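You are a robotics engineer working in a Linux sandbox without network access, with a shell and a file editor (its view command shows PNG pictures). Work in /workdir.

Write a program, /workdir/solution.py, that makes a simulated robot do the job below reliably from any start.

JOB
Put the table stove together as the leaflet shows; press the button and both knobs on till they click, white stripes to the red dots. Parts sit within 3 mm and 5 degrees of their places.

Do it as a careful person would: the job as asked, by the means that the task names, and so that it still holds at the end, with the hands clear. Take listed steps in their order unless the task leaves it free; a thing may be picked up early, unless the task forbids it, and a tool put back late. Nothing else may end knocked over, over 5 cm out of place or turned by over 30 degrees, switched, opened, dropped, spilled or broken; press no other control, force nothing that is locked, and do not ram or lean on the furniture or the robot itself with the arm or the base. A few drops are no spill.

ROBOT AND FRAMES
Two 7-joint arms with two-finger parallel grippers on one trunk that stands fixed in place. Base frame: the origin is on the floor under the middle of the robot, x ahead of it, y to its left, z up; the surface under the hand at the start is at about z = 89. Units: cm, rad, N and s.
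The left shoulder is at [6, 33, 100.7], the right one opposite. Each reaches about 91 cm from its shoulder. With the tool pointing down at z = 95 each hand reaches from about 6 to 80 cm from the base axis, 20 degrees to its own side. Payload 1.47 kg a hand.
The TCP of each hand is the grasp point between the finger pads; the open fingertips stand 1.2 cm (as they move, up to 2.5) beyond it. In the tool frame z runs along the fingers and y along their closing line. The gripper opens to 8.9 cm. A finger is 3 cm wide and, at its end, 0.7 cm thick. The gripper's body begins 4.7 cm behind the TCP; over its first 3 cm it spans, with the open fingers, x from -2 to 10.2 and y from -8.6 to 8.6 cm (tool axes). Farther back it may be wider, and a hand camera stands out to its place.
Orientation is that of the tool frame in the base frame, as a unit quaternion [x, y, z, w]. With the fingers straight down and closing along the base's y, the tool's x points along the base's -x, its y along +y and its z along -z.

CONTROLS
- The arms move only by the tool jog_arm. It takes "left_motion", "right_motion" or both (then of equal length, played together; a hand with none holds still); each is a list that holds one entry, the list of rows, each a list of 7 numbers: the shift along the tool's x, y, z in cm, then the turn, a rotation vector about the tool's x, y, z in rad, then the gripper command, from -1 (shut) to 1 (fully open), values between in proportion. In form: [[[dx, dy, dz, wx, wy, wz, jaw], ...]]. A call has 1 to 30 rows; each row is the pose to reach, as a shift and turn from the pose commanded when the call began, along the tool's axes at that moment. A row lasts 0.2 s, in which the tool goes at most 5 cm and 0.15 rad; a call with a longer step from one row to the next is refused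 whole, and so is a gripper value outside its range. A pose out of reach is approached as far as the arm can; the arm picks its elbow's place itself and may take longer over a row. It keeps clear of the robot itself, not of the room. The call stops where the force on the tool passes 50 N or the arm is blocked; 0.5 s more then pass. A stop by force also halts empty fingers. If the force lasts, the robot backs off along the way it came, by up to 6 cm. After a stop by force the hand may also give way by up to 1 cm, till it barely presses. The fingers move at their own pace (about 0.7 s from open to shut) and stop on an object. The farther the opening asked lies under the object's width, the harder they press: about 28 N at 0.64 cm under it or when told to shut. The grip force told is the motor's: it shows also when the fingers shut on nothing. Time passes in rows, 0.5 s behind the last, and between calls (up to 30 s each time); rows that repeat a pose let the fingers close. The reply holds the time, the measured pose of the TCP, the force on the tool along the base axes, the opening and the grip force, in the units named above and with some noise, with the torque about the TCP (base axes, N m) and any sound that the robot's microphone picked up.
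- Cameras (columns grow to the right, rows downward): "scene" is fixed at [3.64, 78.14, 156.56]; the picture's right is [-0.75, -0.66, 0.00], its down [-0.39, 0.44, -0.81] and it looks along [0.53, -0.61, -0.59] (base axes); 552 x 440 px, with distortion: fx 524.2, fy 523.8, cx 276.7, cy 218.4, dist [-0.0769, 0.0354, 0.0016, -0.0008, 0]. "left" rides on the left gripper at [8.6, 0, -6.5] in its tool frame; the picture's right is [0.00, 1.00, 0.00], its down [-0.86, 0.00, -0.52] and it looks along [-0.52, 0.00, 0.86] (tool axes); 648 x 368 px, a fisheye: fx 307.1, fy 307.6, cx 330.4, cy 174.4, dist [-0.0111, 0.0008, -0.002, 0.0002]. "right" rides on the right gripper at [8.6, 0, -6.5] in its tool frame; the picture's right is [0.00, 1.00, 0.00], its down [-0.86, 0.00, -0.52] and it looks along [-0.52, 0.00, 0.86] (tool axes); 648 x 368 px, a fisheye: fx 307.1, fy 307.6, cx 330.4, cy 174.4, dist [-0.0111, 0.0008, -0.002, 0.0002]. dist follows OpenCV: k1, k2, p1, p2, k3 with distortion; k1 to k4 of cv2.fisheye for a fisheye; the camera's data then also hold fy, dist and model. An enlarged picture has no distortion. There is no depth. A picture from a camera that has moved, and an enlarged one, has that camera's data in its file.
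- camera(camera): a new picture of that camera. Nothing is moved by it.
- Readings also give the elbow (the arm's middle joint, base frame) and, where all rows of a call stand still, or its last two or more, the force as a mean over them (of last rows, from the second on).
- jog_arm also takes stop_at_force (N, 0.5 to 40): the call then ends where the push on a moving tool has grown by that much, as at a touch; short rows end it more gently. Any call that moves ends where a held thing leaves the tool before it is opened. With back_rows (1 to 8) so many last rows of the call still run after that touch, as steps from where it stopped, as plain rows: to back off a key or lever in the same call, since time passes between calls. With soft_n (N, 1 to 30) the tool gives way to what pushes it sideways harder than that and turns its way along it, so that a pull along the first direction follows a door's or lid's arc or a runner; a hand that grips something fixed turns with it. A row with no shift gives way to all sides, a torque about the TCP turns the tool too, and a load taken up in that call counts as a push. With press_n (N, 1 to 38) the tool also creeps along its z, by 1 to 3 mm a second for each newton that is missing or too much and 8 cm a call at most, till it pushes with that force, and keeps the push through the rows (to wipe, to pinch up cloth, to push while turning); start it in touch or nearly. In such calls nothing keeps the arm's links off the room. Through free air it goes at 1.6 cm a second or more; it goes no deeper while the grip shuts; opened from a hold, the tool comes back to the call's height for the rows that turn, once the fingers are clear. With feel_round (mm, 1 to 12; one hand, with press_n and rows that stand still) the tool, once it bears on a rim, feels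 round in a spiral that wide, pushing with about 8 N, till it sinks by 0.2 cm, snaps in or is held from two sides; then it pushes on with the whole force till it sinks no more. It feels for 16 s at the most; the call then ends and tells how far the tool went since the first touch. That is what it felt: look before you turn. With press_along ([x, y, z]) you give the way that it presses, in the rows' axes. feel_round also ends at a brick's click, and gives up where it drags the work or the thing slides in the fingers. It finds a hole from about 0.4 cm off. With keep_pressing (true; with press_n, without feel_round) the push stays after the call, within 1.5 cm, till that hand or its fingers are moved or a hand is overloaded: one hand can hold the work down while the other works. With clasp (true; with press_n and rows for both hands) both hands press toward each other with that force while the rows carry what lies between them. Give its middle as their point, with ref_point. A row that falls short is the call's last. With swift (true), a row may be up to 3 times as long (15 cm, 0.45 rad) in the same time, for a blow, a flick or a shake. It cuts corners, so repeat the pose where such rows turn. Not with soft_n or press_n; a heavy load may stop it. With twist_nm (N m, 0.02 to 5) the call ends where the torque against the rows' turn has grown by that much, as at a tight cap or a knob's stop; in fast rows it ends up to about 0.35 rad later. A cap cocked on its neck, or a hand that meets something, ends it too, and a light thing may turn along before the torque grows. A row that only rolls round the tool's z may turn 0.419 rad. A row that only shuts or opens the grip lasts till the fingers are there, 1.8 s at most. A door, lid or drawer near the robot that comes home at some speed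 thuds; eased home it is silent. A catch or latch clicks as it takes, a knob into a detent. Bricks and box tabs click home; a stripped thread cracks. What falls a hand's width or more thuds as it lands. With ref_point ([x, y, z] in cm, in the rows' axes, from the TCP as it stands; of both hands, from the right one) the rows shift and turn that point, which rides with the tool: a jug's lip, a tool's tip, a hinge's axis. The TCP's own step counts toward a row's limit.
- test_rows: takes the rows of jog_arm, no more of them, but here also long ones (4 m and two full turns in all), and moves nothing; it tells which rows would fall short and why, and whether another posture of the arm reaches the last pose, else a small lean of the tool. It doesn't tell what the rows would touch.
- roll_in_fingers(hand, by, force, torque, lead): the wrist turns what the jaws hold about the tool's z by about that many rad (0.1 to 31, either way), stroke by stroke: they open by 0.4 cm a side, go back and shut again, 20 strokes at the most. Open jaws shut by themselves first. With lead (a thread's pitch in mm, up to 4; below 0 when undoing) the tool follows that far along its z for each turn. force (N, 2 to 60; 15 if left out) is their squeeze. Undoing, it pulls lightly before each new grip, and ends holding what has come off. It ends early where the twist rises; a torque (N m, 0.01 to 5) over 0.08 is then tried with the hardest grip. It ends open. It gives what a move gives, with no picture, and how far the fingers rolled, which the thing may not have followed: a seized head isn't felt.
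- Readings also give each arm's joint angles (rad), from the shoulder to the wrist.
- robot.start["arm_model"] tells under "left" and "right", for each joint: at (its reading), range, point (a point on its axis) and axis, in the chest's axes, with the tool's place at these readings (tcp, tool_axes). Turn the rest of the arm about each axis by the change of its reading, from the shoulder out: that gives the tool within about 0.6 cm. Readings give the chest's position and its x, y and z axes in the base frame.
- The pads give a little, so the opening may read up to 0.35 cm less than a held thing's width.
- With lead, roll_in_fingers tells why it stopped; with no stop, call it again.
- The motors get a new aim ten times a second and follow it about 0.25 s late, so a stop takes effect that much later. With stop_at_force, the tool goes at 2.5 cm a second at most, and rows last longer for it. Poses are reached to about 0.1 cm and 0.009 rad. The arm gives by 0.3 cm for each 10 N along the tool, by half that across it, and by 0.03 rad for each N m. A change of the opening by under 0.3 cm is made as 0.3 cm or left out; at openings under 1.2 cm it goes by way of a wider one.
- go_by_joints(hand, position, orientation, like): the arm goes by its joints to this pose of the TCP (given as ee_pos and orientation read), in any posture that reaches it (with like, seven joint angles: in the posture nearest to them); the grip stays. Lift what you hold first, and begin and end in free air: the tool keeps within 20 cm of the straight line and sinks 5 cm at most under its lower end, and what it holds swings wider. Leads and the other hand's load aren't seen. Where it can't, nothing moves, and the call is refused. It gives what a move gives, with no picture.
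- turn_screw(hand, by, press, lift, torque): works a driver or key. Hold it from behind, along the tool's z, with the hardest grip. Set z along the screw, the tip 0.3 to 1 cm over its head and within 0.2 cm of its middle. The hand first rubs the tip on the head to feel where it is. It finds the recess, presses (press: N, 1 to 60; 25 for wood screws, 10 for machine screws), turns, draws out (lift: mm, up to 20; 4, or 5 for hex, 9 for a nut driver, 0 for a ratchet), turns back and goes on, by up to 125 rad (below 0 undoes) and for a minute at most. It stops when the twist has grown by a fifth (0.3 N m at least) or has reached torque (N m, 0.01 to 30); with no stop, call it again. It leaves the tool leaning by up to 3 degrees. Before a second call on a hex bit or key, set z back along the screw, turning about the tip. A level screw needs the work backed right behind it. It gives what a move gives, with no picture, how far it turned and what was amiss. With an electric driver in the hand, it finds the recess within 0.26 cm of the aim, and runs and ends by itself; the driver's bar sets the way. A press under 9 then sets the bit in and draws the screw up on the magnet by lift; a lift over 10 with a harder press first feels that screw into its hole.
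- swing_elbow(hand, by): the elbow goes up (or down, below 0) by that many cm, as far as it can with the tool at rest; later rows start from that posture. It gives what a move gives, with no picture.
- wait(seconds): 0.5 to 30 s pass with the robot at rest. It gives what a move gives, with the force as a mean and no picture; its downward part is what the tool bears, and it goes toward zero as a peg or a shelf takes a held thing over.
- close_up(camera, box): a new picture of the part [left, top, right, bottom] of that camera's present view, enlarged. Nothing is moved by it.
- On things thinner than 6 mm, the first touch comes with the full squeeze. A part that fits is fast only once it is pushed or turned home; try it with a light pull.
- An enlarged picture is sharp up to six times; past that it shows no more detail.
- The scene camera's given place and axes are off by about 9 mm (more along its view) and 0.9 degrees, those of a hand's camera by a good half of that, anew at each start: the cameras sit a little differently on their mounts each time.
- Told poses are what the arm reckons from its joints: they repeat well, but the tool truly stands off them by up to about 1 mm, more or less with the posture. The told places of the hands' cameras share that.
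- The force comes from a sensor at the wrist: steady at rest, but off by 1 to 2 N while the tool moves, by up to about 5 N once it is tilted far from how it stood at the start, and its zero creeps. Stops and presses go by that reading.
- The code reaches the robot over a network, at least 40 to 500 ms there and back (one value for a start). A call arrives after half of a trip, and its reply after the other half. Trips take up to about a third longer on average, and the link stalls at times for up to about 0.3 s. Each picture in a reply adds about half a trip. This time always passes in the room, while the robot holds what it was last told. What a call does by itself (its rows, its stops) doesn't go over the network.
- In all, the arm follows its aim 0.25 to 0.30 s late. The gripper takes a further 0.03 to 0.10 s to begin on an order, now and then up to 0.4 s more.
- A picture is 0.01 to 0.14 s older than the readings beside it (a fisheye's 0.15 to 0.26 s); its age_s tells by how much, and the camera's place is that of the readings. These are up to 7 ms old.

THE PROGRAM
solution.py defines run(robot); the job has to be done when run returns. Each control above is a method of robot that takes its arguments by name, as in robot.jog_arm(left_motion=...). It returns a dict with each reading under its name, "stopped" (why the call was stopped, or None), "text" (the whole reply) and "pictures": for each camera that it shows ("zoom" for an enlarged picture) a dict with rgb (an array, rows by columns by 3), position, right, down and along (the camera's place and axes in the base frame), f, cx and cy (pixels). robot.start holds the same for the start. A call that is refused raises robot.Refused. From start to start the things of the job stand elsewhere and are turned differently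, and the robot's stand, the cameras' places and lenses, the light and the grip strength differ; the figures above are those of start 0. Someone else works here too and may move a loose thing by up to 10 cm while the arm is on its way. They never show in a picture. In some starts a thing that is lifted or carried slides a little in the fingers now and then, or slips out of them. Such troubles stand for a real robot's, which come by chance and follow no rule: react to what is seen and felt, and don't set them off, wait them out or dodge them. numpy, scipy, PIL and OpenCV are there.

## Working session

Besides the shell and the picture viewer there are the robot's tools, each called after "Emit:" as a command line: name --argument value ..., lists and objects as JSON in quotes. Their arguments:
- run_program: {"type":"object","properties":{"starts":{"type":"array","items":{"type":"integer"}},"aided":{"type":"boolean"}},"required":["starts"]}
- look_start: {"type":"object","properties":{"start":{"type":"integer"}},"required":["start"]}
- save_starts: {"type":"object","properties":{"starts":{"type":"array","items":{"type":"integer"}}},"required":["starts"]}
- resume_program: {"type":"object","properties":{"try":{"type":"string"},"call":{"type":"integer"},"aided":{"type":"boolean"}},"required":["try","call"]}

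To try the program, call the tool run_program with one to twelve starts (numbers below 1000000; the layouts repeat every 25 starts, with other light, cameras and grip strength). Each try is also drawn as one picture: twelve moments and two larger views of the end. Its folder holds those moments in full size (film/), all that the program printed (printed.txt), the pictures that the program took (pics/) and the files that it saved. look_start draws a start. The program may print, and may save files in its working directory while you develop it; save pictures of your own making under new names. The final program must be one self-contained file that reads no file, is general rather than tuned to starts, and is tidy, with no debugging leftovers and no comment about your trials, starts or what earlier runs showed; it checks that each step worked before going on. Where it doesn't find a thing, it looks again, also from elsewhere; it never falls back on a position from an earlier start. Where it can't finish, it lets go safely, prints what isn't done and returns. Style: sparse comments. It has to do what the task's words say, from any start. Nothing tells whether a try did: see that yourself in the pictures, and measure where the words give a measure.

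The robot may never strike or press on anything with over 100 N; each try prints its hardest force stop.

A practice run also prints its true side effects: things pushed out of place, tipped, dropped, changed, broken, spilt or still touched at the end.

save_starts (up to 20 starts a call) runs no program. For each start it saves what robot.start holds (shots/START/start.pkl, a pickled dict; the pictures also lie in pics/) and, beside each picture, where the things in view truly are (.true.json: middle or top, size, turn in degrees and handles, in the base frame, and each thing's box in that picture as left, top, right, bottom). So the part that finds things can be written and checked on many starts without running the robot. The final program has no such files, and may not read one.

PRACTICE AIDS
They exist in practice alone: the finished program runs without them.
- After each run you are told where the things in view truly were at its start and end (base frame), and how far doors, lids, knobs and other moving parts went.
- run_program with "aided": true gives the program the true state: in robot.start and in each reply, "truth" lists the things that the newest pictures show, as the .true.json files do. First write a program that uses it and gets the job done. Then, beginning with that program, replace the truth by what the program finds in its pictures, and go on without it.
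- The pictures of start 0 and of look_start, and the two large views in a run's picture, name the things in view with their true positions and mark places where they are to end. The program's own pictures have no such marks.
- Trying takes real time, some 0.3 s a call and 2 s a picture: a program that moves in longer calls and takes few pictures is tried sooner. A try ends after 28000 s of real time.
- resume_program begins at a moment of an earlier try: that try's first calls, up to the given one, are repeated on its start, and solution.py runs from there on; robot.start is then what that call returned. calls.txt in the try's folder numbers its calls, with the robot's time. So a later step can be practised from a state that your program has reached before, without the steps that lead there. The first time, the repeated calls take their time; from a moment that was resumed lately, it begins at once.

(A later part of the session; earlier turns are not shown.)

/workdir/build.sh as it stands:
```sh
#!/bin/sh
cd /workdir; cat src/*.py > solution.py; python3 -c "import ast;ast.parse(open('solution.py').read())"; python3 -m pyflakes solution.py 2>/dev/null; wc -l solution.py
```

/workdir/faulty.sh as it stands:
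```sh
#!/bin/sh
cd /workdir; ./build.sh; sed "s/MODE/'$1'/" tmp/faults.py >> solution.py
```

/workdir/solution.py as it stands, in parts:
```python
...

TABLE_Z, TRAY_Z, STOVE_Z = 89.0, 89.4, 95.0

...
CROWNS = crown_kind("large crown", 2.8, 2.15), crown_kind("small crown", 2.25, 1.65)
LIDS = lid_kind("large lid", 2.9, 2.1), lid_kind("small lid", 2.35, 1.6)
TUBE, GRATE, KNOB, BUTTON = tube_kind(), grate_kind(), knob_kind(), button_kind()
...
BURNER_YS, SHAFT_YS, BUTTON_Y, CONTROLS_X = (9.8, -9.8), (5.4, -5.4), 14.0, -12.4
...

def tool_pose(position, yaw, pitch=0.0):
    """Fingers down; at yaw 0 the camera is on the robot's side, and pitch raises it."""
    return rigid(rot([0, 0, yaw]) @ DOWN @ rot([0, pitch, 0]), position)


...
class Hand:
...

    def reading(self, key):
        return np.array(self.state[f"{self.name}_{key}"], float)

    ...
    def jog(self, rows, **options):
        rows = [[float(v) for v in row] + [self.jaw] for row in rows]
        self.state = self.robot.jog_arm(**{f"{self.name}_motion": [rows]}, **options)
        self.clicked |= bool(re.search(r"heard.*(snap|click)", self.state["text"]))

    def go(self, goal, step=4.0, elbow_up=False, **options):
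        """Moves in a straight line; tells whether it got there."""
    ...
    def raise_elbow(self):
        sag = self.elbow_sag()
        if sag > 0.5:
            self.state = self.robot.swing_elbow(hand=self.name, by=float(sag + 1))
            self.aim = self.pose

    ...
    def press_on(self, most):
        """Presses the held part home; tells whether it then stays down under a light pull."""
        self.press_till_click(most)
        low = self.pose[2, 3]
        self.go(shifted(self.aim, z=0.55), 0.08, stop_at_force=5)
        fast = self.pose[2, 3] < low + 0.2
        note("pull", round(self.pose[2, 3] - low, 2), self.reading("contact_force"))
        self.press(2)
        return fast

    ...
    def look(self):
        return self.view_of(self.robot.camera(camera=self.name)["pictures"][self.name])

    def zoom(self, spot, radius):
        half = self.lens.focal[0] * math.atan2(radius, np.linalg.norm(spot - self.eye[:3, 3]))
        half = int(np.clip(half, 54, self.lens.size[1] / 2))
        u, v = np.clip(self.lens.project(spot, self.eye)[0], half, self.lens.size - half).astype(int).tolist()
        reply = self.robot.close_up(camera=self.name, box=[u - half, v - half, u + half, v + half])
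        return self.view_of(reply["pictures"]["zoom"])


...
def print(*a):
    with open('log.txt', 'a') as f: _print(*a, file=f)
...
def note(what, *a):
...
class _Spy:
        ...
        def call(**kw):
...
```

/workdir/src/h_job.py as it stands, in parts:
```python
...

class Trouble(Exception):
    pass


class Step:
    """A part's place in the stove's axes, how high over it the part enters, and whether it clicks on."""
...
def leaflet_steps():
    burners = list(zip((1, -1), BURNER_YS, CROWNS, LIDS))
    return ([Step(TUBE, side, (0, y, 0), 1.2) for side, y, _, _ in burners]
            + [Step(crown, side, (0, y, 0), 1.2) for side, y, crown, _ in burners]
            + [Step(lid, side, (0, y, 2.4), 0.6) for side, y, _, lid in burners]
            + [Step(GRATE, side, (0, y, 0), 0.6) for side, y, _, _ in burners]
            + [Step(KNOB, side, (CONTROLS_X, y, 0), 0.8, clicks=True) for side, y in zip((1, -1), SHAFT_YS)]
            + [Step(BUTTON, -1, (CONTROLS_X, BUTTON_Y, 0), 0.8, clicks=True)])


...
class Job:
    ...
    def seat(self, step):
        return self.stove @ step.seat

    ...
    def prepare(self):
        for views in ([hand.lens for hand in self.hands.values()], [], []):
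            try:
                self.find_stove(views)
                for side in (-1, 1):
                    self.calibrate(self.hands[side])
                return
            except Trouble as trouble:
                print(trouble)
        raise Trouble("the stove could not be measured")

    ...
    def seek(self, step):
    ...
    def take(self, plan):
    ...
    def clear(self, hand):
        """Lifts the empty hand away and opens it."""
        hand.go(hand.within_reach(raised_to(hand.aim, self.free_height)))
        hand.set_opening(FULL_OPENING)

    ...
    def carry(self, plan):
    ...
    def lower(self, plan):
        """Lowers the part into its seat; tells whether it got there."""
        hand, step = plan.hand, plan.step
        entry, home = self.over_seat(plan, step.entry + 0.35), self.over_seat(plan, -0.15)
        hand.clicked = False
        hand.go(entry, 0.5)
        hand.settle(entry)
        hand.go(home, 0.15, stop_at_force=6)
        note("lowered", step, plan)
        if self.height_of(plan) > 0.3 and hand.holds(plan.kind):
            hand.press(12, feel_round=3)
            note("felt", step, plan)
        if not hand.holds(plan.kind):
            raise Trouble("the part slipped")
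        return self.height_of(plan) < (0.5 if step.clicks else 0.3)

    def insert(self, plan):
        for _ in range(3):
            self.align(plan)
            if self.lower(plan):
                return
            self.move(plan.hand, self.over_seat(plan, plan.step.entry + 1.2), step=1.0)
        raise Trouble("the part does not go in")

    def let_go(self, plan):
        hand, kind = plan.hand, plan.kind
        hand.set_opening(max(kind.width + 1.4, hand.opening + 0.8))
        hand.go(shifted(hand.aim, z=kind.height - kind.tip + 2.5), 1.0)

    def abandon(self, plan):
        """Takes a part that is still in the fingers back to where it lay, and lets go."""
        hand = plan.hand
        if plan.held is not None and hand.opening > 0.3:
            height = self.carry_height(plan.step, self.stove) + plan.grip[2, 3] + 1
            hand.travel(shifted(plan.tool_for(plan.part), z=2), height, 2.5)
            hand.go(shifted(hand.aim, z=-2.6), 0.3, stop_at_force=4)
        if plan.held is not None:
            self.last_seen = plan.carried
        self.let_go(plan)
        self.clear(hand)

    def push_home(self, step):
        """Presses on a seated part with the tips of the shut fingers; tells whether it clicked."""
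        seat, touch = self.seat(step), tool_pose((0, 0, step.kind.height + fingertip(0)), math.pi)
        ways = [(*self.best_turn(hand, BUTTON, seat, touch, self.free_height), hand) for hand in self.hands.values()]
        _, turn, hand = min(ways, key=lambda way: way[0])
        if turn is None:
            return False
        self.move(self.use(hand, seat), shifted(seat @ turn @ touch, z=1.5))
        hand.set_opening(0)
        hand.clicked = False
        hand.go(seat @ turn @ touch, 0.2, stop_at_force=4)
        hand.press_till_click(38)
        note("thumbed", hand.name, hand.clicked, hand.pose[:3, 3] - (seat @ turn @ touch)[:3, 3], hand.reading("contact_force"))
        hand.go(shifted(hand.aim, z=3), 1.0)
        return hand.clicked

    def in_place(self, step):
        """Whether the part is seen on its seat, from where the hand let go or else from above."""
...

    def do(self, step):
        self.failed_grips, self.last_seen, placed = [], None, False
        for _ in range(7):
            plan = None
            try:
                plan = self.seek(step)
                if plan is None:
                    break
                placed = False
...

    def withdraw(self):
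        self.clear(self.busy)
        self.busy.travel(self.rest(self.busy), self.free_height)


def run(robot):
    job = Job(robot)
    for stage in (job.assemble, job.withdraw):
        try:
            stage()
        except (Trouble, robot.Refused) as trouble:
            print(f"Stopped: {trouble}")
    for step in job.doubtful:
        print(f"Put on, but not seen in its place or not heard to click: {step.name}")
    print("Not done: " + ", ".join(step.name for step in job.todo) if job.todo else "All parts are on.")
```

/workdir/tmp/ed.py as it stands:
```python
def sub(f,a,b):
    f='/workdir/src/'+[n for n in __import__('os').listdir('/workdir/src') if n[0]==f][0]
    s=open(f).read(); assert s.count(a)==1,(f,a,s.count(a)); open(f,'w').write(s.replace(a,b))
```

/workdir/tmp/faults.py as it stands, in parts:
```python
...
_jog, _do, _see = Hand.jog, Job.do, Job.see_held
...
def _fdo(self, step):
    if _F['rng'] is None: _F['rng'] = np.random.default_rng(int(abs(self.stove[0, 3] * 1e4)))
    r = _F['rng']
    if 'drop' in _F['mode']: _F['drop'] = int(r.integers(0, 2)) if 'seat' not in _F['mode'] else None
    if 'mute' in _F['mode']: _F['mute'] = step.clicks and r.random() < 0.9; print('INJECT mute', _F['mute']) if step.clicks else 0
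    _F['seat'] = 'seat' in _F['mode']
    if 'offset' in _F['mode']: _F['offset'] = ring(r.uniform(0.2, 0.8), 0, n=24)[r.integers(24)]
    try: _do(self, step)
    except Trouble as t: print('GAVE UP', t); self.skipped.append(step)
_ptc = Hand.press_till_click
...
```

```bash
cd /workdir && cp -r src src_v2 && cat > tmp/e4.py <<'E'
from ed import sub
import re
h=open('/workdir/src/h_job.py').read()
a=h.index('    def do(self, step):'); b=h.index('    def withdraw(self):')
h=h[:a]+'''    def put_on(self, plan):
        """Takes the part to the plan's seat and lets go; tells whether it is fast there."""
        try:
            self.take(plan)
            self.carry(plan)
            self.insert(plan)
            fast = plan.step.clicks and plan.hand.press_on(plan.kind.push)
        except Trouble:
            note("trouble", self.busy)
            self.abandon(plan)
            raise
        self.let_go(plan)
        self.last_seen = self.seat(plan.step)
        return fast

    def do(self, step):
        """Puts a part on; tells whether it was then seen in its place and, if it clicks on, is fast."""
        self.failed_grips, self.last_seen, placed, fast = [], None, False, False
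        for _ in range(7):
            try:
                plan = None if fast else self.seek(step)
                if plan is None:
                    break
                placed = False
                fast = self.put_on(plan)
                placed = plan.step is step
                if placed:
                    fast = fast or (step.clicks and self.push_home(step))
                    if self.in_place(step):
                        return fast == step.clicks
            except Trouble as trouble:
                print(f"{step.name}: {trouble}")
                self.clear(self.busy)
        if not placed:
            raise Trouble(f"the {step.name} could not be put on")
        return False

    def assemble(self):
        self.prepare()
        while self.todo:
            note("step", self.todo[0])
            if not self.do(self.todo[0]):
                self.doubtful.append(self.todo[0])
            self.done.append(self.todo.pop(0))

'''+h[b:]
open('/workdir/src/h_job.py','w').write(h)
sub('h','''        self.let_go(plan)
        self.clear(hand)

''','''        self.let_go(plan)

''')
sub('h','except (Trouble, robot.Refused) as trouble:','except Trouble as trouble:')
sub('h','''class Trouble(Exception):
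    pass


''','')
sub('g','''def tool_pose(''','''class Trouble(Exception):
    pass


def tool_pose(''')
sub('g','''    def reading(self, key):''','''    def call(self, control, **arguments):
        try:
            return getattr(self.robot, control)(**arguments)
        except self.robot.Refused as refusal:
            raise Trouble(f"{control} was refused: {refusal}") from refusal

    def reading(self, key):''')
sub('g','self.robot.jog_arm(**{','self.call("jog_arm", **{')
sub('g','self.robot.swing_elbow(hand','self.call("swing_elbow", hand')
sub('g','self.robot.camera(camera','self.call("camera", camera')
sub('g','self.robot.close_up(camera','self.call("close_up", camera')
sub('g','z=0.55), 0.08','z=0.8), 0.08')
sub('h','''        hand.clicked = False
        hand.go(seat @ turn @ touch, 0.2, stop_at_force=4)
''','''        hand.go(seat @ turn @ touch, 0.2, stop_at_force=4)
        hand.clicked = False
''')
sub('h','''    burners = list(zip((1, -1), BURNER_YS, CROWNS, LIDS))
''','''    burners = list(zip((1, -1), BURNER_YS, CROWNS, LIDS))
    # A knob slips over its keyed shaft best when it is aimed a hair toward the front.
    knob_x = CONTROLS_X - 0.06
''')
sub('h','Step(KNOB, side, (CONTROLS_X, y, 0)','Step(KNOB, side, (knob_x, y, 0)')
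sub('e','TABLE_Z, TRAY_Z, STOVE_Z = 89.0, 89.4, 95.0','TABLE_Z = 89.0\nTRAY_Z, STOVE_Z = TABLE_Z + 0.4, TABLE_Z + 6.0')
E
cd tmp && python3 e4.py && cd .. && cat > final.sh <<'E'
#!/bin/sh
cd /workdir; cat src/[a-h]_*.py | grep -v '^ *note(' > solution.py; python3 -c "import ast;ast.parse(open('solution.py').read())"; python3 -m pyflakes solution.py; wc -l solution.py; grep -n 'note(' solution.py; awk 'length>120{print FILENAME": "FNR}' solution.py
E
chmod +x final.sh; ./final.sh; sed -n '/^# -* the hands/,$p' solution.py
```

```text
1212 solution.py
# ---------------------------------------------------------------- the hands

DOWN = np.diag([-1.0, 1.0, -1.0])
FULL_OPENING, REACH, WRIST_RANGE = 8.88, 63.3, 2.2


class Trouble(Exception):
    pass


def tool_pose(position, yaw, pitch=0.0):
    """Fingers down; at yaw 0 the camera is on the robot's side, and pitch raises it."""
    return rigid(rot([0, 0, yaw]) @ DOWN @ rot([0, pitch, 0]), position)


def lean_of(up):
    """The level rotation vector that tips the vertical into that direction."""
    axis = np.cross([0, 0, 1.0], up)
    return axis * math.atan2(np.linalg.norm(axis), up[2]) / max(np.linalg.norm(axis), 1e-9)


def fingertip(opening):
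    return float(np.interp(opening, [0, 1.8, 3.1, 4.5, 5.3, 6.7, 8.9], [2.44, 2.5, 2.5, 2.37, 2.23, 1.96, 1.23]))


def gripper_gaps(pose, opening, points):
    """The distance from each point to the gripper."""
    x, y, z = apply(inv(pose), points).T
    tip, half, p = fingertip(opening), opening / 2, np.column_stack([x, np.abs(y), z])
    boxes = [((-1.5, half, -9), (1.5, half + 1.0, tip)), ((-1.6, half, -9), (1.6, half + 1.8, tip - 1.5)),
             ((-1.8, half, -9), (1.8, half + 2.8, tip - 3.2)), ((-2.2, 0, -30), (2.2, half + 4.4, tip - 5.3)),
             ((0, 0, -30), (10.3, 2.2, -4.6)), ((-9, 0, -30), (9, 5, -7.5))]
    return np.min([np.linalg.norm(p - np.clip(p, low, high), axis=1) for low, high in boxes], axis=0)


class Hand:
    def __init__(self, robot, name):
        self.robot, self.name, self.side = robot, name, 1 if name == "left" else -1
        self.state, self.jaw, self.mount = robot.start, 1.0, np.zeros(6)
        self.shoulder = np.add(self.state["chest position"], self.state["arm_model"][name]["point"][0])
        self.camera, self.aim, self.clicked = np.eye(4), self.pose, False
        self.lens = self.view_of(self.state["pictures"][name])

    def call(self, control, **arguments):
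        try:
            return getattr(self.robot, control)(**arguments)
        except self.robot.Refused as refusal:
            raise Trouble(f"{control} was refused: {refusal}") from refusal

    def reading(self, key):
        return np.array(self.state[f"{self.name}_{key}"], float)

    @property
    def pose(self):
        return rigid(Rotation.from_quat(self.reading("orientation")).as_matrix(), self.reading("ee_pos"))

    @property
    def opening(self):
        return float(self.reading("gripper_width"))

    def holds(self, kind):
        return self.jaw == -1 and -0.5 < self.opening - kind.width < 0.25

    def bearing(self, position):
        return math.atan2(position[1] - self.shoulder[1], position[0] - self.shoulder[0])

    def angles(self, pose, near=0.0):
        """The wrist's turn (0 with the camera away from the shoulder) and the tool's lean."""
        lean = lean_of(-pose[:3, 2])
        yaw = yaw_of(rot(-lean) @ pose[:3, :3] @ DOWN)
        return near + wrap(yaw - self.bearing(pose[:3, 3]) - math.pi - near), lean

    def wrist(self, pose):
        z = pose[:3, 2]
        away = pose[:3, 3] - self.shoulder
        across = away - z * (away @ z)
        return away - 24.68 * z - 7.63 * across / np.linalg.norm(across)

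    def stretch(self, pose):
        return np.linalg.norm(self.wrist(pose))

    def reaches(self, pose):
        return 28 < self.stretch(pose) < REACH and abs(self.angles(pose)[0]) < WRIST_RANGE

    def within_reach(self, pose):
        while self.stretch(pose) > REACH and np.hypot(*(pose[:2, 3] - self.shoulder[:2])) > 30:
            a = self.bearing(pose[:3, 3])
            pose = shifted(pose, -0.5 * math.cos(a), -0.5 * math.sin(a))
        return pose

    def above(self, spot, height, turn=0.0, pitch=0.0, back=0.0):
        """A pose from which the camera sees the spot well."""
        pose = tool_pose(spot, self.bearing(spot) + math.pi + turn, pitch)
        return self.within_reach(pose @ rigid(shift=(back, 0, -height)))

    def jog(self, rows, **options):
        rows = [[float(v) for v in row] + [self.jaw] for row in rows]
        self.state = self.call("jog_arm", **{f"{self.name}_motion": [rows]}, **options)
        self.clicked |= bool(re.search(r"heard.*(snap|click)", self.state["text"]))

    def go(self, goal, step=4.0, elbow_up=False, **options):
        """Moves in a straight line; tells whether it got there."""
        start = self.aim
        turn, lean = self.angles(start, self.side * self.reading("joint angles")[6])
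        turn_to, lean_to = self.angles(goal)
        yaw, yaw_to = turn + self.bearing(start[:3, 3]) + math.pi, turn_to + self.bearing(goal[:3, 3]) + math.pi
        way = goal[:3, 3] - start[:3, 3]
        swing = math.hypot(yaw_to - yaw, np.linalg.norm(lean_to - lean))
        n = int(max(np.linalg.norm(way) / step, swing / 0.125)) + 1
        shares = np.arange(1, n + 1) / n
        if n > 2 and step > 1:
            shares = np.concatenate([[0.35 / n], shares[:-1], [1 - 0.35 / n, 1.0]])
        poses = [rigid(rot(lean + s * (lean_to - lean)) @ rot([0, 0, yaw + s * (yaw_to - yaw)]) @ DOWN,
                       start[:3, 3] + s * way) for s in shares] + [goal]
        rows = 9 if elbow_up and swing > 1.2 else 30
        for first in range(0, len(poses), rows):
            part = poses[first:first + rows]
            self.jog([six_of(inv(self.aim) @ p) for p in part], **options)
            off = six_of(inv(part[-1]) @ self.pose)
            if self.state["stopped"] or np.linalg.norm(off[:3]) > 0.8 or np.linalg.norm(off[3:]) > 0.06:
                self.aim = self.pose
                return False
            # The pose that the arm holds as commanded isn't told, so it is reckoned along.
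            self.aim = part[-1] @ twist(off * (0 if options else 0.35))
            if elbow_up:
                self.raise_elbow()
        return True

    def settle(self, goal):
        for _ in range(2):
            if apart(self.pose, goal) > 0.07:
                self.aim = self.aim @ twist(0.7 * six_of(inv(self.aim) @ self.pose))
                self.go(goal)

    def elbow_sag(self):
        """How far the elbow stands below the highest place that it could swing to."""
        tool, elbow = self.pose, self.reading("elbow") - self.shoulder
        line = self.wrist(tool) / self.stretch(tool)
        across = elbow - line * (elbow @ line)
        return np.linalg.norm(across) * math.sqrt(1 - line[2] ** 2) - across[2]

    def raise_elbow(self):
        sag = self.elbow_sag()
        if sag > 0.5:
            self.state = self.call("swing_elbow", hand=self.name, by=float(sag + 1))
            self.aim = self.pose

    def press(self, force, rows=8, **options):
        """Pushes straight down with that force."""
        self.jog([np.zeros(6)] * rows, press_n=force, press_along=(-self.aim[2, :3]).tolist(), **options)
        self.aim = self.pose

    def press_till_click(self, most):
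        for force in (15, 28, 38):
            self.press(force)
            if self.clicked or force >= most:
                break
        self.press(1)

    def press_on(self, most):
        """Presses the held part home; tells whether it then stays down under a light pull."""
        self.press_till_click(most)
        low = self.pose[2, 3]
        self.go(shifted(self.aim, z=0.8), 0.08, stop_at_force=5)
        fast = self.pose[2, 3] < low + 0.2
        self.press(2)
        return fast

    def travel(self, goal, height, step=4.0):
        """Goes to the goal, crossing at that height or more unless it is right above or below."""
        legs = [goal]
        if apart(self.aim, goal) > 1.0 or angle_between(self.aim, goal) > 0.2:
            legs = [self.within_reach(raised_to(pose, height)) for pose in (self.aim, goal)] + legs
        for leg in legs:
            if np.any(np.abs(six_of(inv(self.aim) @ leg)) > [0.1] * 3 + [0.01] * 3):
                loaded, sinks = self.jaw == -1, leg[2, 3] < self.aim[2, 3] - 0.3 and leg is goal
                guard = {"stop_at_force": 10} if loaded and sinks else {}
                if not self.go(leg, step, elbow_up=not loaded and leg[2, 3] > height - 0.5, **guard):
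                    return False
        return True

    def set_opening(self, opening):
        jaw = float(np.clip(2 * opening / FULL_OPENING - 1, -1, 1))
        if jaw != self.jaw:
            self.jaw = jaw
            self.jog([np.zeros(6)] * 2)

    def fingers(self):
        """The fingers, as solids that hide what lies behind them."""
        tip, half = fingertip(self.opening) + 0.15, self.opening / 2
        section = (half - 0.1, tip), (half + 1.2, tip), (half - 0.1, -4.0), (half + 3.4, -4.0)
        return [apply(self.pose, [(x, s * y, z) for x in (-1.7, 1.7) for y, z in section]) for s in (1, -1)]

    @property
    def eye(self):
        return self.pose @ self.camera @ twist(self.mount)

    def view_of(self, pic):
        view = View(pic, self.mount)
        self.camera = inv(self.pose) @ view.told
        return view.covered(self.fingers())

    def look(self):
        return self.view_of(self.call("camera", camera=self.name)["pictures"][self.name])

    def zoom(self, spot, radius):
        half = self.lens.focal[0] * math.atan2(radius, np.linalg.norm(spot - self.eye[:3, 3]))
        half = int(np.clip(half, 54, self.lens.size[1] / 2))
        u, v = np.clip(self.lens.project(spot, self.eye)[0], half, self.lens.size - half).astype(int).tolist()
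        reply = self.call("close_up", camera=self.name, box=[u - half, v - half, u + half, v + half])
        return self.view_of(reply["pictures"]["zoom"])


# ---------------------------------------------------------------- the job


class Step:
    """A part's place in the stove's axes, how high over it the part enters, and whether it clicks on."""

    def __init__(self, kind, side, place, entry=0.0, clicks=False):
        self.kind, self.side, self.seat, self.entry, self.clicks = kind, side, upright(*place), entry, clicks
        self.name = f"{kind.name} on the {'left' if place[1] > 0 else 'right'}"


def leaflet_steps():
    burners = list(zip((1, -1), BURNER_YS, CROWNS, LIDS))
    # A knob slips over its keyed shaft best when it is aimed a hair toward the front.
    knob_x = CONTROLS_X - 0.06
    return ([Step(TUBE, side, (0, y, 0), 1.2) for side, y, _, _ in burners]
            + [Step(crown, side, (0, y, 0), 1.2) for side, y, crown, _ in burners]
            + [Step(lid, side, (0, y, 2.4), 0.6) for side, y, _, lid in burners]
            + [Step(GRATE, side, (0, y, 0), 0.6) for side, y, _, _ in burners]
            + [Step(KNOB, side, (knob_x, y, 0), 0.8, clicks=True) for side, y in zip((1, -1), SHAFT_YS)]
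            + [Step(BUTTON, -1, (CONTROLS_X, BUTTON_Y, 0), 0.8, clicks=True)])


def grips(kind, pitch):
    """Poses of the tool in the part's axes; a leaning hand takes it near the pads' low corner."""
    slide = min(0.6, 2 * pitch)
    edge = (-kind.offset, 0, kind.tip + (1.5 - slide) * math.tan(pitch))
    grip = tool_pose(edge, math.pi, pitch) @ rigid(shift=(slide, 0, -fingertip(kind.width)))
    return [grip, upright(0, 0, 0, math.pi) @ grip] if kind is KNOB else [grip]


def over_stove(pose):
    return bool(np.all((pose[:2, 3] > STOVE_BODY[:, :2].min(0)) & (pose[:2, 3] < STOVE_BODY[:, :2].max(0))))


class Plan:
    """Which hand takes a part, how, where the part lies, and which way round it goes on its seat."""

    def __init__(self, step, hand, grip, part, turn):
        self.step, self.kind, self.hand, self.grip, self.part, self.turn = step, step.kind, hand, grip, part, turn
        self.held = None

    @property
    def pick(self):
        return self.part @ self.grip

    @property
    def carried(self):
        return self.hand.eye @ self.held

    def tool_for(self, pose):
        return pose @ inv(self.carried) @ self.hand.pose


class Job:
    # Where to look for parts: spots in the stove's axes, as on its left side, and the wrist's turn.
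    # At a turn below 0 the camera faces away from the window, whose glare greys the black parts.
    LOOKOUTS = (-5, 33.5, -1.5), (-12, 33.5, 0.0), (-19, 12, -1.5), (-3, 8, -1.5), (-5, 33.5, 1.5), (-3, 8, 0.8)
    # Views of the stove that calibrate a hand's camera: spot, height, wrist's turn, pitch.
    CALIBRATION = ((-5, 6, 15, -1.8, 0.0), (-5, 8, 9, -0.7, 0.35), (-3, 9, 7, 0.0, 0.2),
                   (-7, 5, 12, 0.6, 0.1), (-4, 7, 12, 1.8, 0.15))
    # A free spot on the stove's top that both hands reach.
    RELAY = -12.0, -13.5, 0.0
    # Ways in which a part may have moved in the fingers: across, along, and tipping.
    SLIDES = (0, 0, 0), (0, -0.1, 0.1), (0, -0.4, 0), (0.4, 0, 0), (-0.4, 0, 0)

    def __init__(self, robot):
        self.hands = {hand.side: hand for hand in (Hand(robot, "left"), Hand(robot, "right"))}
        self.busy, self.stove = self.hands[1], upright(60, 0, STOVE_Z)
        self.todo, self.done, self.doubtful = leaflet_steps(), [], []
        self.loose, self.failed_grips, self.last_seen = [], [], None

    # -- the room

    @property
    def top(self):
        return self.stove[2, 3]

    @property
    def free_height(self):
        return self.top + GRATE.height + 4.5

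    def carry_height(self, step, start):
        """As low as will clear what is on; from off the stove, the controls pass in front of the burners."""
        passed = [s for s in self.done if s.clicks or not step.clicks or over_stove(inv(self.stove) @ start)]
        return self.top + 1.2 + max([1.2] + [s.seat[2, 3] + s.kind.height for s in passed])

    def seat(self, step):
        return self.stove @ step.seat

    def body(self):
        return [apply(self.stove, STOVE_BODY)]

    def mounted(self):
        return [solid for step in self.done for solid in step.kind.shape.placed(self.seat(step))]

    def obstacles(self, beside):
        """The upper rims of all that stands around, but for what is at that pose."""
        things = [(step.kind, self.seat(step)) for step in self.done] + self.loose
        return ([apply(self.stove, top_rims([STOVE_BODY]))]
                + [apply(pose, kind.rims) for kind, pose in things if 1.5 < apart(pose, beside) < 25])

    def move(self, hand, goal, height=None, step=4.0):
        if not hand.travel(goal, self.free_height if height is None else height, step):
            raise Trouble(f"the {hand.name} hand stopped short: {hand.state['stopped'] or 'out of reach'}")

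    def rest(self, hand):
        return tool_pose((46, self.stove[1, 3] + 40 * hand.side, self.top + 17), hand.side * 2.6)

    def use(self, hand, where):
        """Clears the other hand out of the way of work at that pose."""
        other, self.busy = self.hands[-hand.side], hand
        rest = self.rest(other)
        back = tool_pose((28, np.clip(rest[1, 3], -33, 33), self.top + 27), other.side * 2.6)
        if apart(other.aim, back) > 3:
            if apart(other.aim, rest) > 3:
                self.move(other, rest)
            if apart(where, rest) < 25:
                if apart(hand.aim, rest) < 32:
                    self.move(hand, self.rest(hand))
< truncated lines 335-406 >
...nd.score < 0.7:
            raise Trouble("the stove is not where it was")
        self.stove = upright(*found.pose[:2, 3], self.top, yaw_of(found.pose))
        return False

    # -- finding and taking a part

    def lookouts(self, step):
        spots = [(x, side * y, turn) for side in (step.side, -step.side) for x, y, turn in self.LOOKOUTS]
        if self.last_seen is not None:
            spots.insert(0, (*(inv(self.stove) @ self.last_seen)[:2, 3], -1.5))
        return spots

    def survey(self, step, x, y, turn):
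        """Looks round a spot, notes the loose parts there, and gives the fits of the step's part."""
        spot = self.stove @ upright(x, y, TRAY_Z - STOVE_Z)
        hand = self.use(self.hands[1 if y > 0 else -1], spot)
        self.move(hand, hand.above(spot[:3, 3], 23 if abs(y) > 20 else 26, turn, back=6.5 * bool(turn)))
        view, fits = hand.look(), []
        for kind in dict.fromkeys(s.kind for s in self.todo):
            for found in search(view.covered(self.body()), kind, spot[2, 3] - 0.1, spot[:2, 3] + (5, 0), (30, 25)):
                local = inv(self.stove) @ found.pose
                # The table ends in front; the leaflet, with its drawings of the parts, stands behind.
                if over_stove(local) or local[0, 3] < -29 or (kind is not GRATE and local[0, 3] > 15):
                    continue
                if kind is step.kind:
                    fits.append(found)
                if found.score > 0.6:
                    self.loose.append((kind, found.pose))
        if abs(y) < 26:
            view, middle = view.covered(self.mounted()), apply(self.stove, (-3.5, 0, 0))
            levels = self.top + np.unique([0, step.seat[2, 3], step.seat[2, 3] + step.entry])
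            fits += [f for z in levels for f in search(view, step.kind, z, middle, (14, 20), 6)
                     if all(apart(f.pose, self.seat(s)) > 2 for s in self.done if s.kind is step.kind)]
        return sorted(fits, key=lambda f: -f.score)

    def best_turn(self, hand, kind, pose, grip, height):
        """The best way round to hold the part at that pose: its cost and the turn."""
        rims, best = self.obstacles(pose), (math.inf, None)
        points, firsts = np.vstack(rims), np.cumsum([0] + [len(rim) for rim in rims[:-1]])
        for turn in kind.turns():
            tool = pose @ turn @ grip
            if hand.reaches(tool) and hand.reaches(raised_to(tool, height)):
                gaps = np.minimum.reduceat(gripper_gaps(tool, kind.width + 1.4, points), firsts)
                cost = 0.15 * abs(hand.angles(tool)[0]) + np.sum(3 * np.maximum(0, 1.3 - gaps) ** 2 + 5 * (gaps < 0.15))
                cost += sum(2 * (tool[:3, 1] @ g[:3, 1]) ** 6 for g in self.failed_grips if apart(g, tool) < 3)
                if apart(hand.aim, tool) < 6:
                    cost += 0.3 * angle_between(hand.aim, tool)
                best = min(best, (cost, turn), key=lambda b: b[0])
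        return best

    def plan(self, step, pose, hands):
        kind, best = step.kind, (math.inf, None)
        for hand in hands:
            across = apart(pose, self.rest(self.hands[-hand.side])) < 25
            for pitch in np.arange(0, kind.lean + 0.01, 0.05):
                own = 3 * pitch + 0.3 * (hand is not self.busy) + 1.5 * across
                for grip in grips(kind, pitch) if own < best[0] else ():
                    height = max(self.free_height, self.carry_height(step, pose) + grip[2, 3])
                    (cost, turn), (more, seat_turn) = (self.best_turn(hand, kind, at, grip, height)
                                                       for at in (pose, self.seat(step)))
                    if own + cost + more < best[0]:
                        best = own + cost + more, Plan(step, hand, grip, pose @ turn, seat_turn)
        return best[1]

    def examine(self, step, pose):
        """Looks closely at a part, from above it and from where it will be taken. Gives a plan or None."""
        kind, views = step.kind, []
        goals = [step] if kind is GRATE else [step, Step(kind, -1, self.RELAY)]

        def plan_for(hands):
            return next(filter(None, (self.plan(goal, pose, hands) for goal in goals)), None)

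        plan = plan_for(self.hands.values())
        for near in (False, True):
            if plan is None:
                return None
            hand = self.use(plan.hand, pose)
            if near:
                hand.set_opening(kind.width + 1.4)
                self.move(hand, shifted(plan.pick, z=kind.height - kind.tip + 2.5), self.passing_height(plan))
            else:
                back = plan.pick[:2, 0] * -4.5
                goal = raised_to(shifted(plan.pick, *back, 6 + kind.radius), self.free_height)
                self.move(hand, hand.within_reach(goal))
            view = hand.zoom(apply(pose, kind.shape.middle), kind.radius + 2.0)
            views.append(view.covered(self.mounted() if over_stove(inv(self.stove) @ pose) else self.body()))
            found = best_of(search(views[-1], kind, pose[2, 3], pose[:2, 3], (2, 2), 2, thorough=True))
            if found.score < 0.48 or apart(found.pose, pose) > (0.6 if near else 3):
                self.failed_grips.append(plan.pick)
                return None
            if near:
                tilt = 0.03 * (tilt_of(found.pose) > 1e-4)
                found = fit(views, kind.shape, found.pose, [0.3, 0.3, 0.3, tilt, tilt, 0.1 * bool(kind.period)], 0.25)
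            pose = found.pose
            plan = plan_for([hand])
        return plan

    def passing_height(self, plan):
        """How high the hand has to be to turn over the part."""
        return plan.pick[2, 3] + 6 if abs((inv(self.stove) @ plan.part)[1, 3]) > 24 else self.free_height

    def seek(self, step):
        self.loose, tried = [], []
        for least in (0.6, 0.45):
            for lookout in self.lookouts(step):
                for _ in range(3):
                    poses = [f.pose for f in self.survey(step, *lookout)
                             if f.score > least and sum(math.dist(f.pose[:3, 3], p[:3, 3]) < 2 for p in tried) < 2]
                    if not poses:
                        break
                    plan = self.examine(step, poses[0])
                    if plan:
                        return plan
                    tried.append(poses[0])
                    self.clear(self.busy)
        return None

    def take(self, plan):
        hand, kind = plan.hand, plan.kind
        self.last_seen = plan.part
        self.move(hand, shifted(plan.pick, z=kind.height - kind.tip + 0.7), self.passing_height(plan))
        if not hand.go(plan.pick, 0.4, stop_at_force=5) and hand.pose[2, 3] > plan.pick[2, 3] + 0.2:
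            self.failed_grips.append(plan.pick)
            raise Trouble("the fingers met something")
        hand.set_opening(0)
        if not hand.holds(kind):
            self.failed_grips.append(plan.pick)
            raise Trouble(f"the grip is {hand.opening:.1f} cm wide")
        plan.held = inv(hand.eye) @ plan.part

    def clear(self, hand):
        """Lifts the empty hand away and opens it."""
        hand.go(hand.within_reach(raised_to(hand.aim, self.free_height)))
        hand.set_opening(FULL_OPENING)

    # -- setting it in place

    def see_held(self, plan):
        """Finds how the part sits in the fingers now."""
        hand, kind = plan.hand, plan.kind
        if not hand.holds(kind):
            raise Trouble("the part slipped")
        view = hand.zoom(apply(plan.carried, kind.shape.middle), kind.radius + 1.0)
        pose, yaw = plan.carried, 0.02 * bool(kind.period)
        axes = pose @ upright(-kind.offset, 0, kind.tip + 0.7)
        found = fit([view], kind.shape, pose, [0.1, 0.1, 0.03, 0.01, 0.02, yaw], 0.15, axes)
        found.score += 0.08
        if found.score < 0.9:
            starts = [axes @ twist([x, 0, z, 0, pitch, 0]) for x, z, pitch in self.SLIDES]
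            found = best_of([found] + [fit([view], kind.shape, start @ inv(axes) @ pose,
                                           [0.3, 0.1, 0.3, 0.01, 0.1, yaw], 0.35, start) for start in starts])
        if found.score < 0.4:
            raise Trouble("the part is not seen in the fingers")
        plan.held = inv(view.pose) @ found.pose

    def over_seat(self, plan, rise):
        return plan.tool_for(shifted(self.seat(plan.step) @ plan.turn, z=rise))

    def height_of(self, plan):
        return plan.carried[2, 3] - self.seat(plan.step)[2, 3]

    def carry(self, plan):
        hand, height = plan.hand, self.carry_height(plan.step, plan.part)
        self.move(hand, raised_to(hand.aim, height + hand.pose[2, 3] - plan.part[2, 3]), step=2.5)
        self.see_held(plan)
        lifted = plan.tool_for(raised_to(level(plan.carried), height))
        behind = (inv(self.seat(plan.step)) @ plan.carried)[0, 3]
        if behind > (0.5 if plan.step.clicks else 3):
            self.move(hand, shifted(lifted, *self.stove[:2, 0] * -behind), lifted[2, 3], 2.5)
        self.move(hand, self.over_seat(plan, plan.step.entry + 1.2), lifted[2, 3], 2.5)

    def align(self, plan):
        hand = plan.hand
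        for _ in range(5):
            self.see_held(plan)
            steady = self.sight_stove(plan)
            goal = self.over_seat(plan, plan.step.entry + 1.2)
            if steady and apart(goal, hand.pose) < 0.4 and angle_between(goal, hand.pose) < 0.04:
                return
            self.move(hand, goal, self.carry_height(plan.step, plan.carried) + plan.grip[2, 3], 2.5)
        raise Trouble("the part does not keep still in the fingers")

    def lower(self, plan):
        """Lowers the part into its seat; tells whether it got there."""
        hand, step = plan.hand, plan.step
        entry, home = self.over_seat(plan, step.entry + 0.35), self.over_seat(plan, -0.15)
        hand.clicked = False
        hand.go(entry, 0.5)
        hand.settle(entry)
        hand.go(home, 0.15, stop_at_force=6)
        if self.height_of(plan) > 0.3 and hand.holds(plan.kind):
            hand.press(12, feel_round=3)
        if not hand.holds(plan.kind):
            raise Trouble("the part slipped")
        return self.height_of(plan) < (0.5 if step.clicks else 0.3)

    def insert(self, plan):
        for _ in range(3):
            self.align(plan)
            if self.lower(plan):
                return
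            self.move(plan.hand, self.over_seat(plan, plan.step.entry + 1.2), step=1.0)
        raise Trouble("the part does not go in")

    def let_go(self, plan):
        hand, kind = plan.hand, plan.kind
        hand.set_opening(max(kind.width + 1.4, hand.opening + 0.8))
        hand.go(shifted(hand.aim, z=kind.height - kind.tip + 2.5), 1.0)

    def abandon(self, plan):
        """Takes a part that is still in the fingers back to where it lay, and lets go."""
        hand = plan.hand
        if plan.held is not None and hand.opening > 0.3:
            height = self.carry_height(plan.step, self.stove) + plan.grip[2, 3] + 1
            hand.travel(shifted(plan.tool_for(plan.part), z=2), height, 2.5)
            hand.go(shifted(hand.aim, z=-2.6), 0.3, stop_at_force=4)
        if plan.held is not None:
            self.last_seen = plan.carried
        self.let_go(plan)

    def push_home(self, step):
        """Presses on a seated part with the tips of the shut fingers; tells whether it clicked."""
        seat, touch = self.seat(step), tool_pose((0, 0, step.kind.height + fingertip(0)), math.pi)
        ways = [(*self.best_turn(hand, BUTTON, seat, touch, self.free_height), hand) for hand in self.hands.values()]
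        _, turn, hand = min(ways, key=lambda way: way[0])
        if turn is None:
            return False
        self.move(self.use(hand, seat), shifted(seat @ turn @ touch, z=1.5))
        hand.set_opening(0)
        hand.go(seat @ turn @ touch, 0.2, stop_at_force=4)
        hand.clicked = False
        hand.press_till_click(38)
        hand.go(shifted(hand.aim, z=3), 1.0)
        return hand.clicked

    def in_place(self, step):
        """Whether the part is seen on its seat, from where the hand let go or else from above."""
        hand, kind, seat = self.busy, step.kind, self.seat(step)
        hand.set_opening(FULL_OPENING)
        for turn in (None, -1.5, 0.5):
            if turn is not None:
                self.move(hand, hand.above(seat[:3, 3], 12, turn))
            view = hand.zoom(apply(seat, kind.shape.middle), kind.radius + 1.5)
            found = fit([view], kind.shape, seat, [0.1, 0.1, 0.1, 0.03, 0.03, 0.1 * bool(kind.period)], 0.3)
            off = six_of(inv(seat) @ found.pose)
            if found.score > 0.45 and np.linalg.norm(off[:3]) < 0.3 and np.linalg.norm(off[3:]) < math.radians(5):
                return True
        return False

    def put_on(self, plan):
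        """Takes the part to the plan's seat and lets go; tells whether it is fast there."""
        try:
            self.take(plan)
            self.carry(plan)
            self.insert(plan)
            fast = plan.step.clicks and plan.hand.press_on(plan.kind.push)
        except Trouble:
            self.abandon(plan)
            raise
        self.let_go(plan)
        self.last_seen = self.seat(plan.step)
        return fast

    def do(self, step):
        """Puts a part on; tells whether it was then seen in its place and, if it clicks on, is fast."""
        self.failed_grips, self.last_seen, placed, fast = [], None, False, False
        for _ in range(7):
            try:
                plan = None if fast else self.seek(step)
                if plan is None:
                    break
                placed = False
                fast = self.put_on(plan)
                placed = plan.step is step
                if placed:
                    fast = fast or (step.clicks and self.push_home(step))
                    if self.in_place(step):
                        return fast == step.clicks
            except Trouble as trouble:
                print(f"{step.name}: {trouble}")
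                self.clear(self.busy)
        if not placed:
            raise Trouble(f"the {step.name} could not be put on")
        return False

    def assemble(self):
        self.prepare()
        while self.todo:
            if not self.do(self.todo[0]):
                self.doubtful.append(self.todo[0])
            self.done.append(self.todo.pop(0))

    def withdraw(self):
        self.clear(self.busy)
        self.busy.travel(self.rest(self.busy), self.free_height)


def run(robot):
    job = Job(robot)
    for stage in (job.assemble, job.withdraw):
        try:
            stage()
        except Trouble as trouble:
            print(f"Stopped: {trouble}")
    for step in job.doubtful:
        print(f"Put on, but not seen in its place or not heard to click: {step.name}")
    print("Not done: " + ", ".join(step.name for step in job.todo) if job.todo else "All parts are on.")
python3.13: No module named pyflakes
```

```bash
cd /workdir && python3 - <<'E'
s=open('/workdir/tmp/faults.py').read()
s=s.replace("    try: _do(self, step)\n","    try: return _do(self, step)\n")
s=s.replace("        self.do(self.todo[0])\n","        if not self.do(self.todo[0]): print('DOUBTFUL')\n")
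s=s.replace("_F['drop'] = int(r.integers(0, 2)) if","_F['drop'] = 0 if")
s=s.replace("r.random() < 0.9","r.random() < 0.7")
open('/workdir/tmp/faults.py','w').write(s)
E
./faulty.sh "drop mute"
```

```text
1339 solution.py
```

Emit:
run_program --starts '[104,105]' --aided true

```text
start 104: the program ran to its end; ended at 926 s after 640 calls; force stops 0; side effects: none; picture: runs/022_start104/film.png
truly, at the start (base frame, cm): table stove middle [61.7, 9.6, 92.6], turned -95.0 degrees; brass mixing tube middle [54.7, 49.2, 90.5], turned -91.0 degrees; large burner crown middle [62.2, 48.4, 90.9], turned -91.0 degrees; large burner lid middle [61.9, 38.8, 90.1], turned -91.0 degrees; stove grate middle [78.5, 43.1, 92.0], turned -21.0 degrees; brass mixing tube middle [52.9, -18.7, 90.5], turned -91.0 degrees; small burner crown middle [58.4, -17.9, 90.9], turned 1.0 degrees; small burner lid middle [60.3, -29.1, 90.1], turned -91.0 degrees; stove grate middle [82.5, -25.7, 91.8], turned -45.0 degrees; stove knob middle [54.4, 38.3, 90.6], turned -91.0 degrees; stove knob middle [52.8, -29.7, 90.6], turned -91.0 degrees; igniter button middle [52.9, -23.9, 90.1], turned -91.0 degrees
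truly, at the end (base frame, cm): table stove middle [61.7, 9.6, 92.6], turned -95.0 degrees; large burner crown middle [64.9, 19.2, 96.5], turned -127.0 degrees; large burner lid middle [64.8, 19.2, 98.1], turned -112.0 degrees; stove grate middle [64.8, 19.1, 97.6], turned -5.0 degrees; stove grate middle [63.2, -0.4, 97.6], turned -95.0 degrees; stove knob middle [52.1, 15.9, 96.2], turned -95.0 degrees; stove knob middle [51.2, 5.1, 96.2], turned -95.0 degrees; igniter button middle [52.9, 24.5, 95.8], turned -59.0 degrees; white stove parts tray middle [66.4, -24.4, 89.5], turned -91.0 degrees; grey stove parts tray middle [68.1, 43.3, 89.5], turned -92.0 degrees

start 105: the program ran to its end; ended at 913 s after 615 calls; force stops 0; side effects: none; picture: runs/022_start105/film.png
truly, at the start (base frame, cm): table stove middle [59.6, 4.3, 92.6], turned -86.0 degrees; brass mixing tube middle [46.6, 41.7, 90.5], turned -90.0 degrees; large burner crown middle [54.1, 41.1, 90.9], turned -90.0 degrees; large burner lid middle [55.3, 32.7, 90.1], turned -178.0 degrees; stove grate middle [76.3, 36.1, 91.8], turned -106.0 degrees; brass mixing tube middle [47.1, -22.5, 90.5], turned -161.0 degrees; small burner crown middle [55.1, -25.8, 90.9], turned -85.0 degrees; small burner lid middle [56.0, -35.3, 90.1], turned -85.0 degrees; stove grate middle [70.4, -30.9, 91.8], turned 30.0 degrees; stove knob middle [46.7, 30.7, 90.6], turned -90.0 degrees; stove knob middle [48.6, -36.7, 90.6], turned -85.0 degrees; igniter button middle [48.1, -31.0, 90.1], turned -85.0 degrees; grey stove parts tray middle [60.1, 36.3, 89.5], turned -90.0 degrees; white stove parts tray middle [61.5, -30.0, 89.5], turned -85.0 degrees
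truly, at the end (base frame, cm): table stove middle [59.6, 4.3, 92.6], turned -86.0 degrees; large burner crown middle [61.3, 14.3, 96.5], turned 169.0 degrees; large burner lid middle [61.3, 14.2, 98.1], turned -139.0 degrees; stove grate middle [61.3, 14.3, 97.6], turned -86.0 degrees; small burner crown middle [62.6, -5.3, 96.5], turned -61.0 degrees; small burner lid middle [62.5, -5.3, 98.1], turned -49.0 degrees; stove grate middle [62.5, -5.3, 97.6], turned 3.0 degrees; stove knob middle [49.2, 9.1, 96.2], turned -86.0 degrees; stove knob middle [49.9, -1.7, 96.2], turned -86.0 degrees; igniter button middle [48.6, 17.7, 95.8], turned -57.0 degrees; grey stove parts tray middle [60.1, 36.3, 89.5], turned -90.0 degrees; white stove parts tray middle [61.5, -30.0, 89.5], turned -85.0 degrees
```

```bash
cd /workdir && python3 tmp/brief.py runs/022_* | sed 's/{INJECT drop at[^}]*}/DROP/g; s/<[^>]*>//g' | cut -c1-420; ./final.sh 2>/dev/null; cp solution.py tmp/cand1.py
```

```text
== runs/022_start104

tube on the left call 38: s e0.93 e0.96 E0.98 G(gap2.63) DROP   s e0.93 e0.0 s e0.94 e0.97 E0.98 G(gap1.44) L-0.032 C0.83 
tube on the right call 96: s e0.93 e0.94 E0.97 G(gap1.14) DROP   s e0.93 e0.92 E0.97 G(gap1.2) {134 jog_arm ['stopped in row 6 (right hand): the held thing left the tool; the commanded pose is now the measu}  {tube on the right: the right hand stopped short: stopped in row 6 (right hand): the held thing left the tool; } s e0.93 e0.92 E0.96 G(gap1.53) L0.012 C0.84 
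large crown on the left call 166: s e0.77 e0.72 E0.93 G(gap1.85) DROP   s e0.81 e0.71 E0.94 G(gap1.76) L0.01 C0.73 
small crown on the right call 215: s e0.68 e0.75 E0.93 G(gap1.43) DROP   s e0.7 e0.75 E0.92 G(gap1.35) L-0.001 C0.75 
large lid on the left call 264: s e0.81 e0.87 E0.89 G(gap1.85) DROP   s e0.81 e0.88 E0.89 G(gap1.8) L0.027 C0.82 
small lid on the right call 310: s e0.82 e0.88 E0.9 G(gap1.98) DROP   s e0.82 e0.94 E0.91 G(gap5.37) L-0.04 C0.85 
grate on the left call 357: s e0.97 e0.95 E0.96 G(gap11.68) DROP   s e0.96 e0.96 E0.96 G(gap10.96) L0.048 C0.86 
grate on the right call 404: s e0.99 e1.0 E0.99 G(gap16.18) DROP   s e0.99 e1.0 E0.87 G(gap16.1) L0.044 C0.87 
knob on the left call 458: {INJECT mute True} s e0.88 e0.94 E0.98 G(gap2.68) DROP   s e0.89 e0.96 E0.99 G(gap2.77) L0.11 {pull 0.82 [ 1.1 -0.6  0.1]} {511 jog_arm ['heard: snap']} {thumbed left True [-0.002  0.015 -0.005] [ 0.7 -0.3  0.6]} C0.91 
knob on the right call 515: {INJECT mute True} s e0.93 e0.93 E0.99 G(gap2.24) DROP   s e0.92 e0.93 E0.99 G(gap2.22) L0.071 {pull 0.55 [ 0.8 -0.8  0.3]} {573 jog_arm ['heard: snap']} {thumbed left True [0.017 0.011 0.036] [ 0.6 -0.1  0.7]} C0.87 
button on the left call 577: {INJECT mute True} s e0.9 e0.94 E0.93 G(gap9.01) DROP  s e0.9 e0.93 E0.93 G(gap9.01) L0.129 {pull 0.58 [ 0.7 -0.6  0.1]} {634 jog_arm ['heard: snap']} {thumbed left True [ 0.069  0.019 -0.002] [0.8 0.2 0.3]} C0.95 {All parts are on.} {END calls 640 cpu 52.1 elbow 15.8}
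== runs/022_start105

tube on the left call 38: s e0.93 e0.97 E0.99 G(gap2.75) DROP   s e0.93 e0.0 s e0.98 e0.94 E0.98 G(gap1.01) L0.021 C0.91 
tube on the right call 99: s e0.93 e0.96 E0.96 G(gap1.67) DROP   s e0.93 e0.96 E0.97 G(gap1.71) L0.012 C0.83 
large crown on the left call 151: s e0.83 e0.83 E0.98 G(gap1.29) DROP   s e0.81 e0.82 E0.98 G(gap0.82) L0.037 C0.72 
small crown on the right call 203: s e0.75 e0.7 E0.91 G(gap2.73) DROP   s e0.74 e0.7 E0.91 G(gap2.75) L0.012 C0.8 
large lid on the left call 253: s e0.8 e0.89 E0.87 G(gap1.53) DROP   s e0.86 e0.9 E0.92 G(gap1.5) L-0.001 C0.76 
small lid on the right call 297: s e0.87 e0.91 E0.94 G(gap1.52) DROP   s e0.86 e0.92 E0.95 G(gap2.32) L-0.002 C0.85 
grate on the left call 346: s e0.99 e0.99 E0.99 G(gap8.39) DROP   s e1.0 e0.99 E0.99 G(gap8.38) L0.026 C0.86 
grate on the right call 392: s e0.94 e0.98 E0.97 G(gap12.95) DROP   s e0.85 e0.97 E0.98 G(gap12.69) L-0.009 C0.89 
knob on the left call 445: {INJECT mute False} s e0.89 e0.93 E0.98 G(gap2.06) DROP   s e0.9 e0.95 E0.99 G(gap2.04) L0.1 {490 jog_arm ['heard: snap']} {pull 0.0 [-0.9  0.1 -0.7]} C0.89 
knob on the right call 497: {INJECT mute True} s e0.95 e0.93 E1.0 G(gap2.31) DROP   s e0.94 e0.93 E0.99 G(gap2.24) L0.124 {pull 0.57 [ 0.4 -0.1 -0.4]} {555 jog_arm ['heard: snap']} {thumbed left True [0.037 0.037 0.085] [0.4 0.3 0.2]} C0.88 
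button on the left call 559: {INJECT mute False} s e0.9 e0.9 E0.91 G(gap8.94) DROP  s e0.9 e0.9 E0.91 G(gap8.92) L0.153 {606 jog_arm ['heard: snap']} {pull 0.0 [-0.4 -0.4 -2.1]} C0.94 {All parts are on.} {END calls 615 cpu 48.6 elbow 20.1}
1212 solution.py
```

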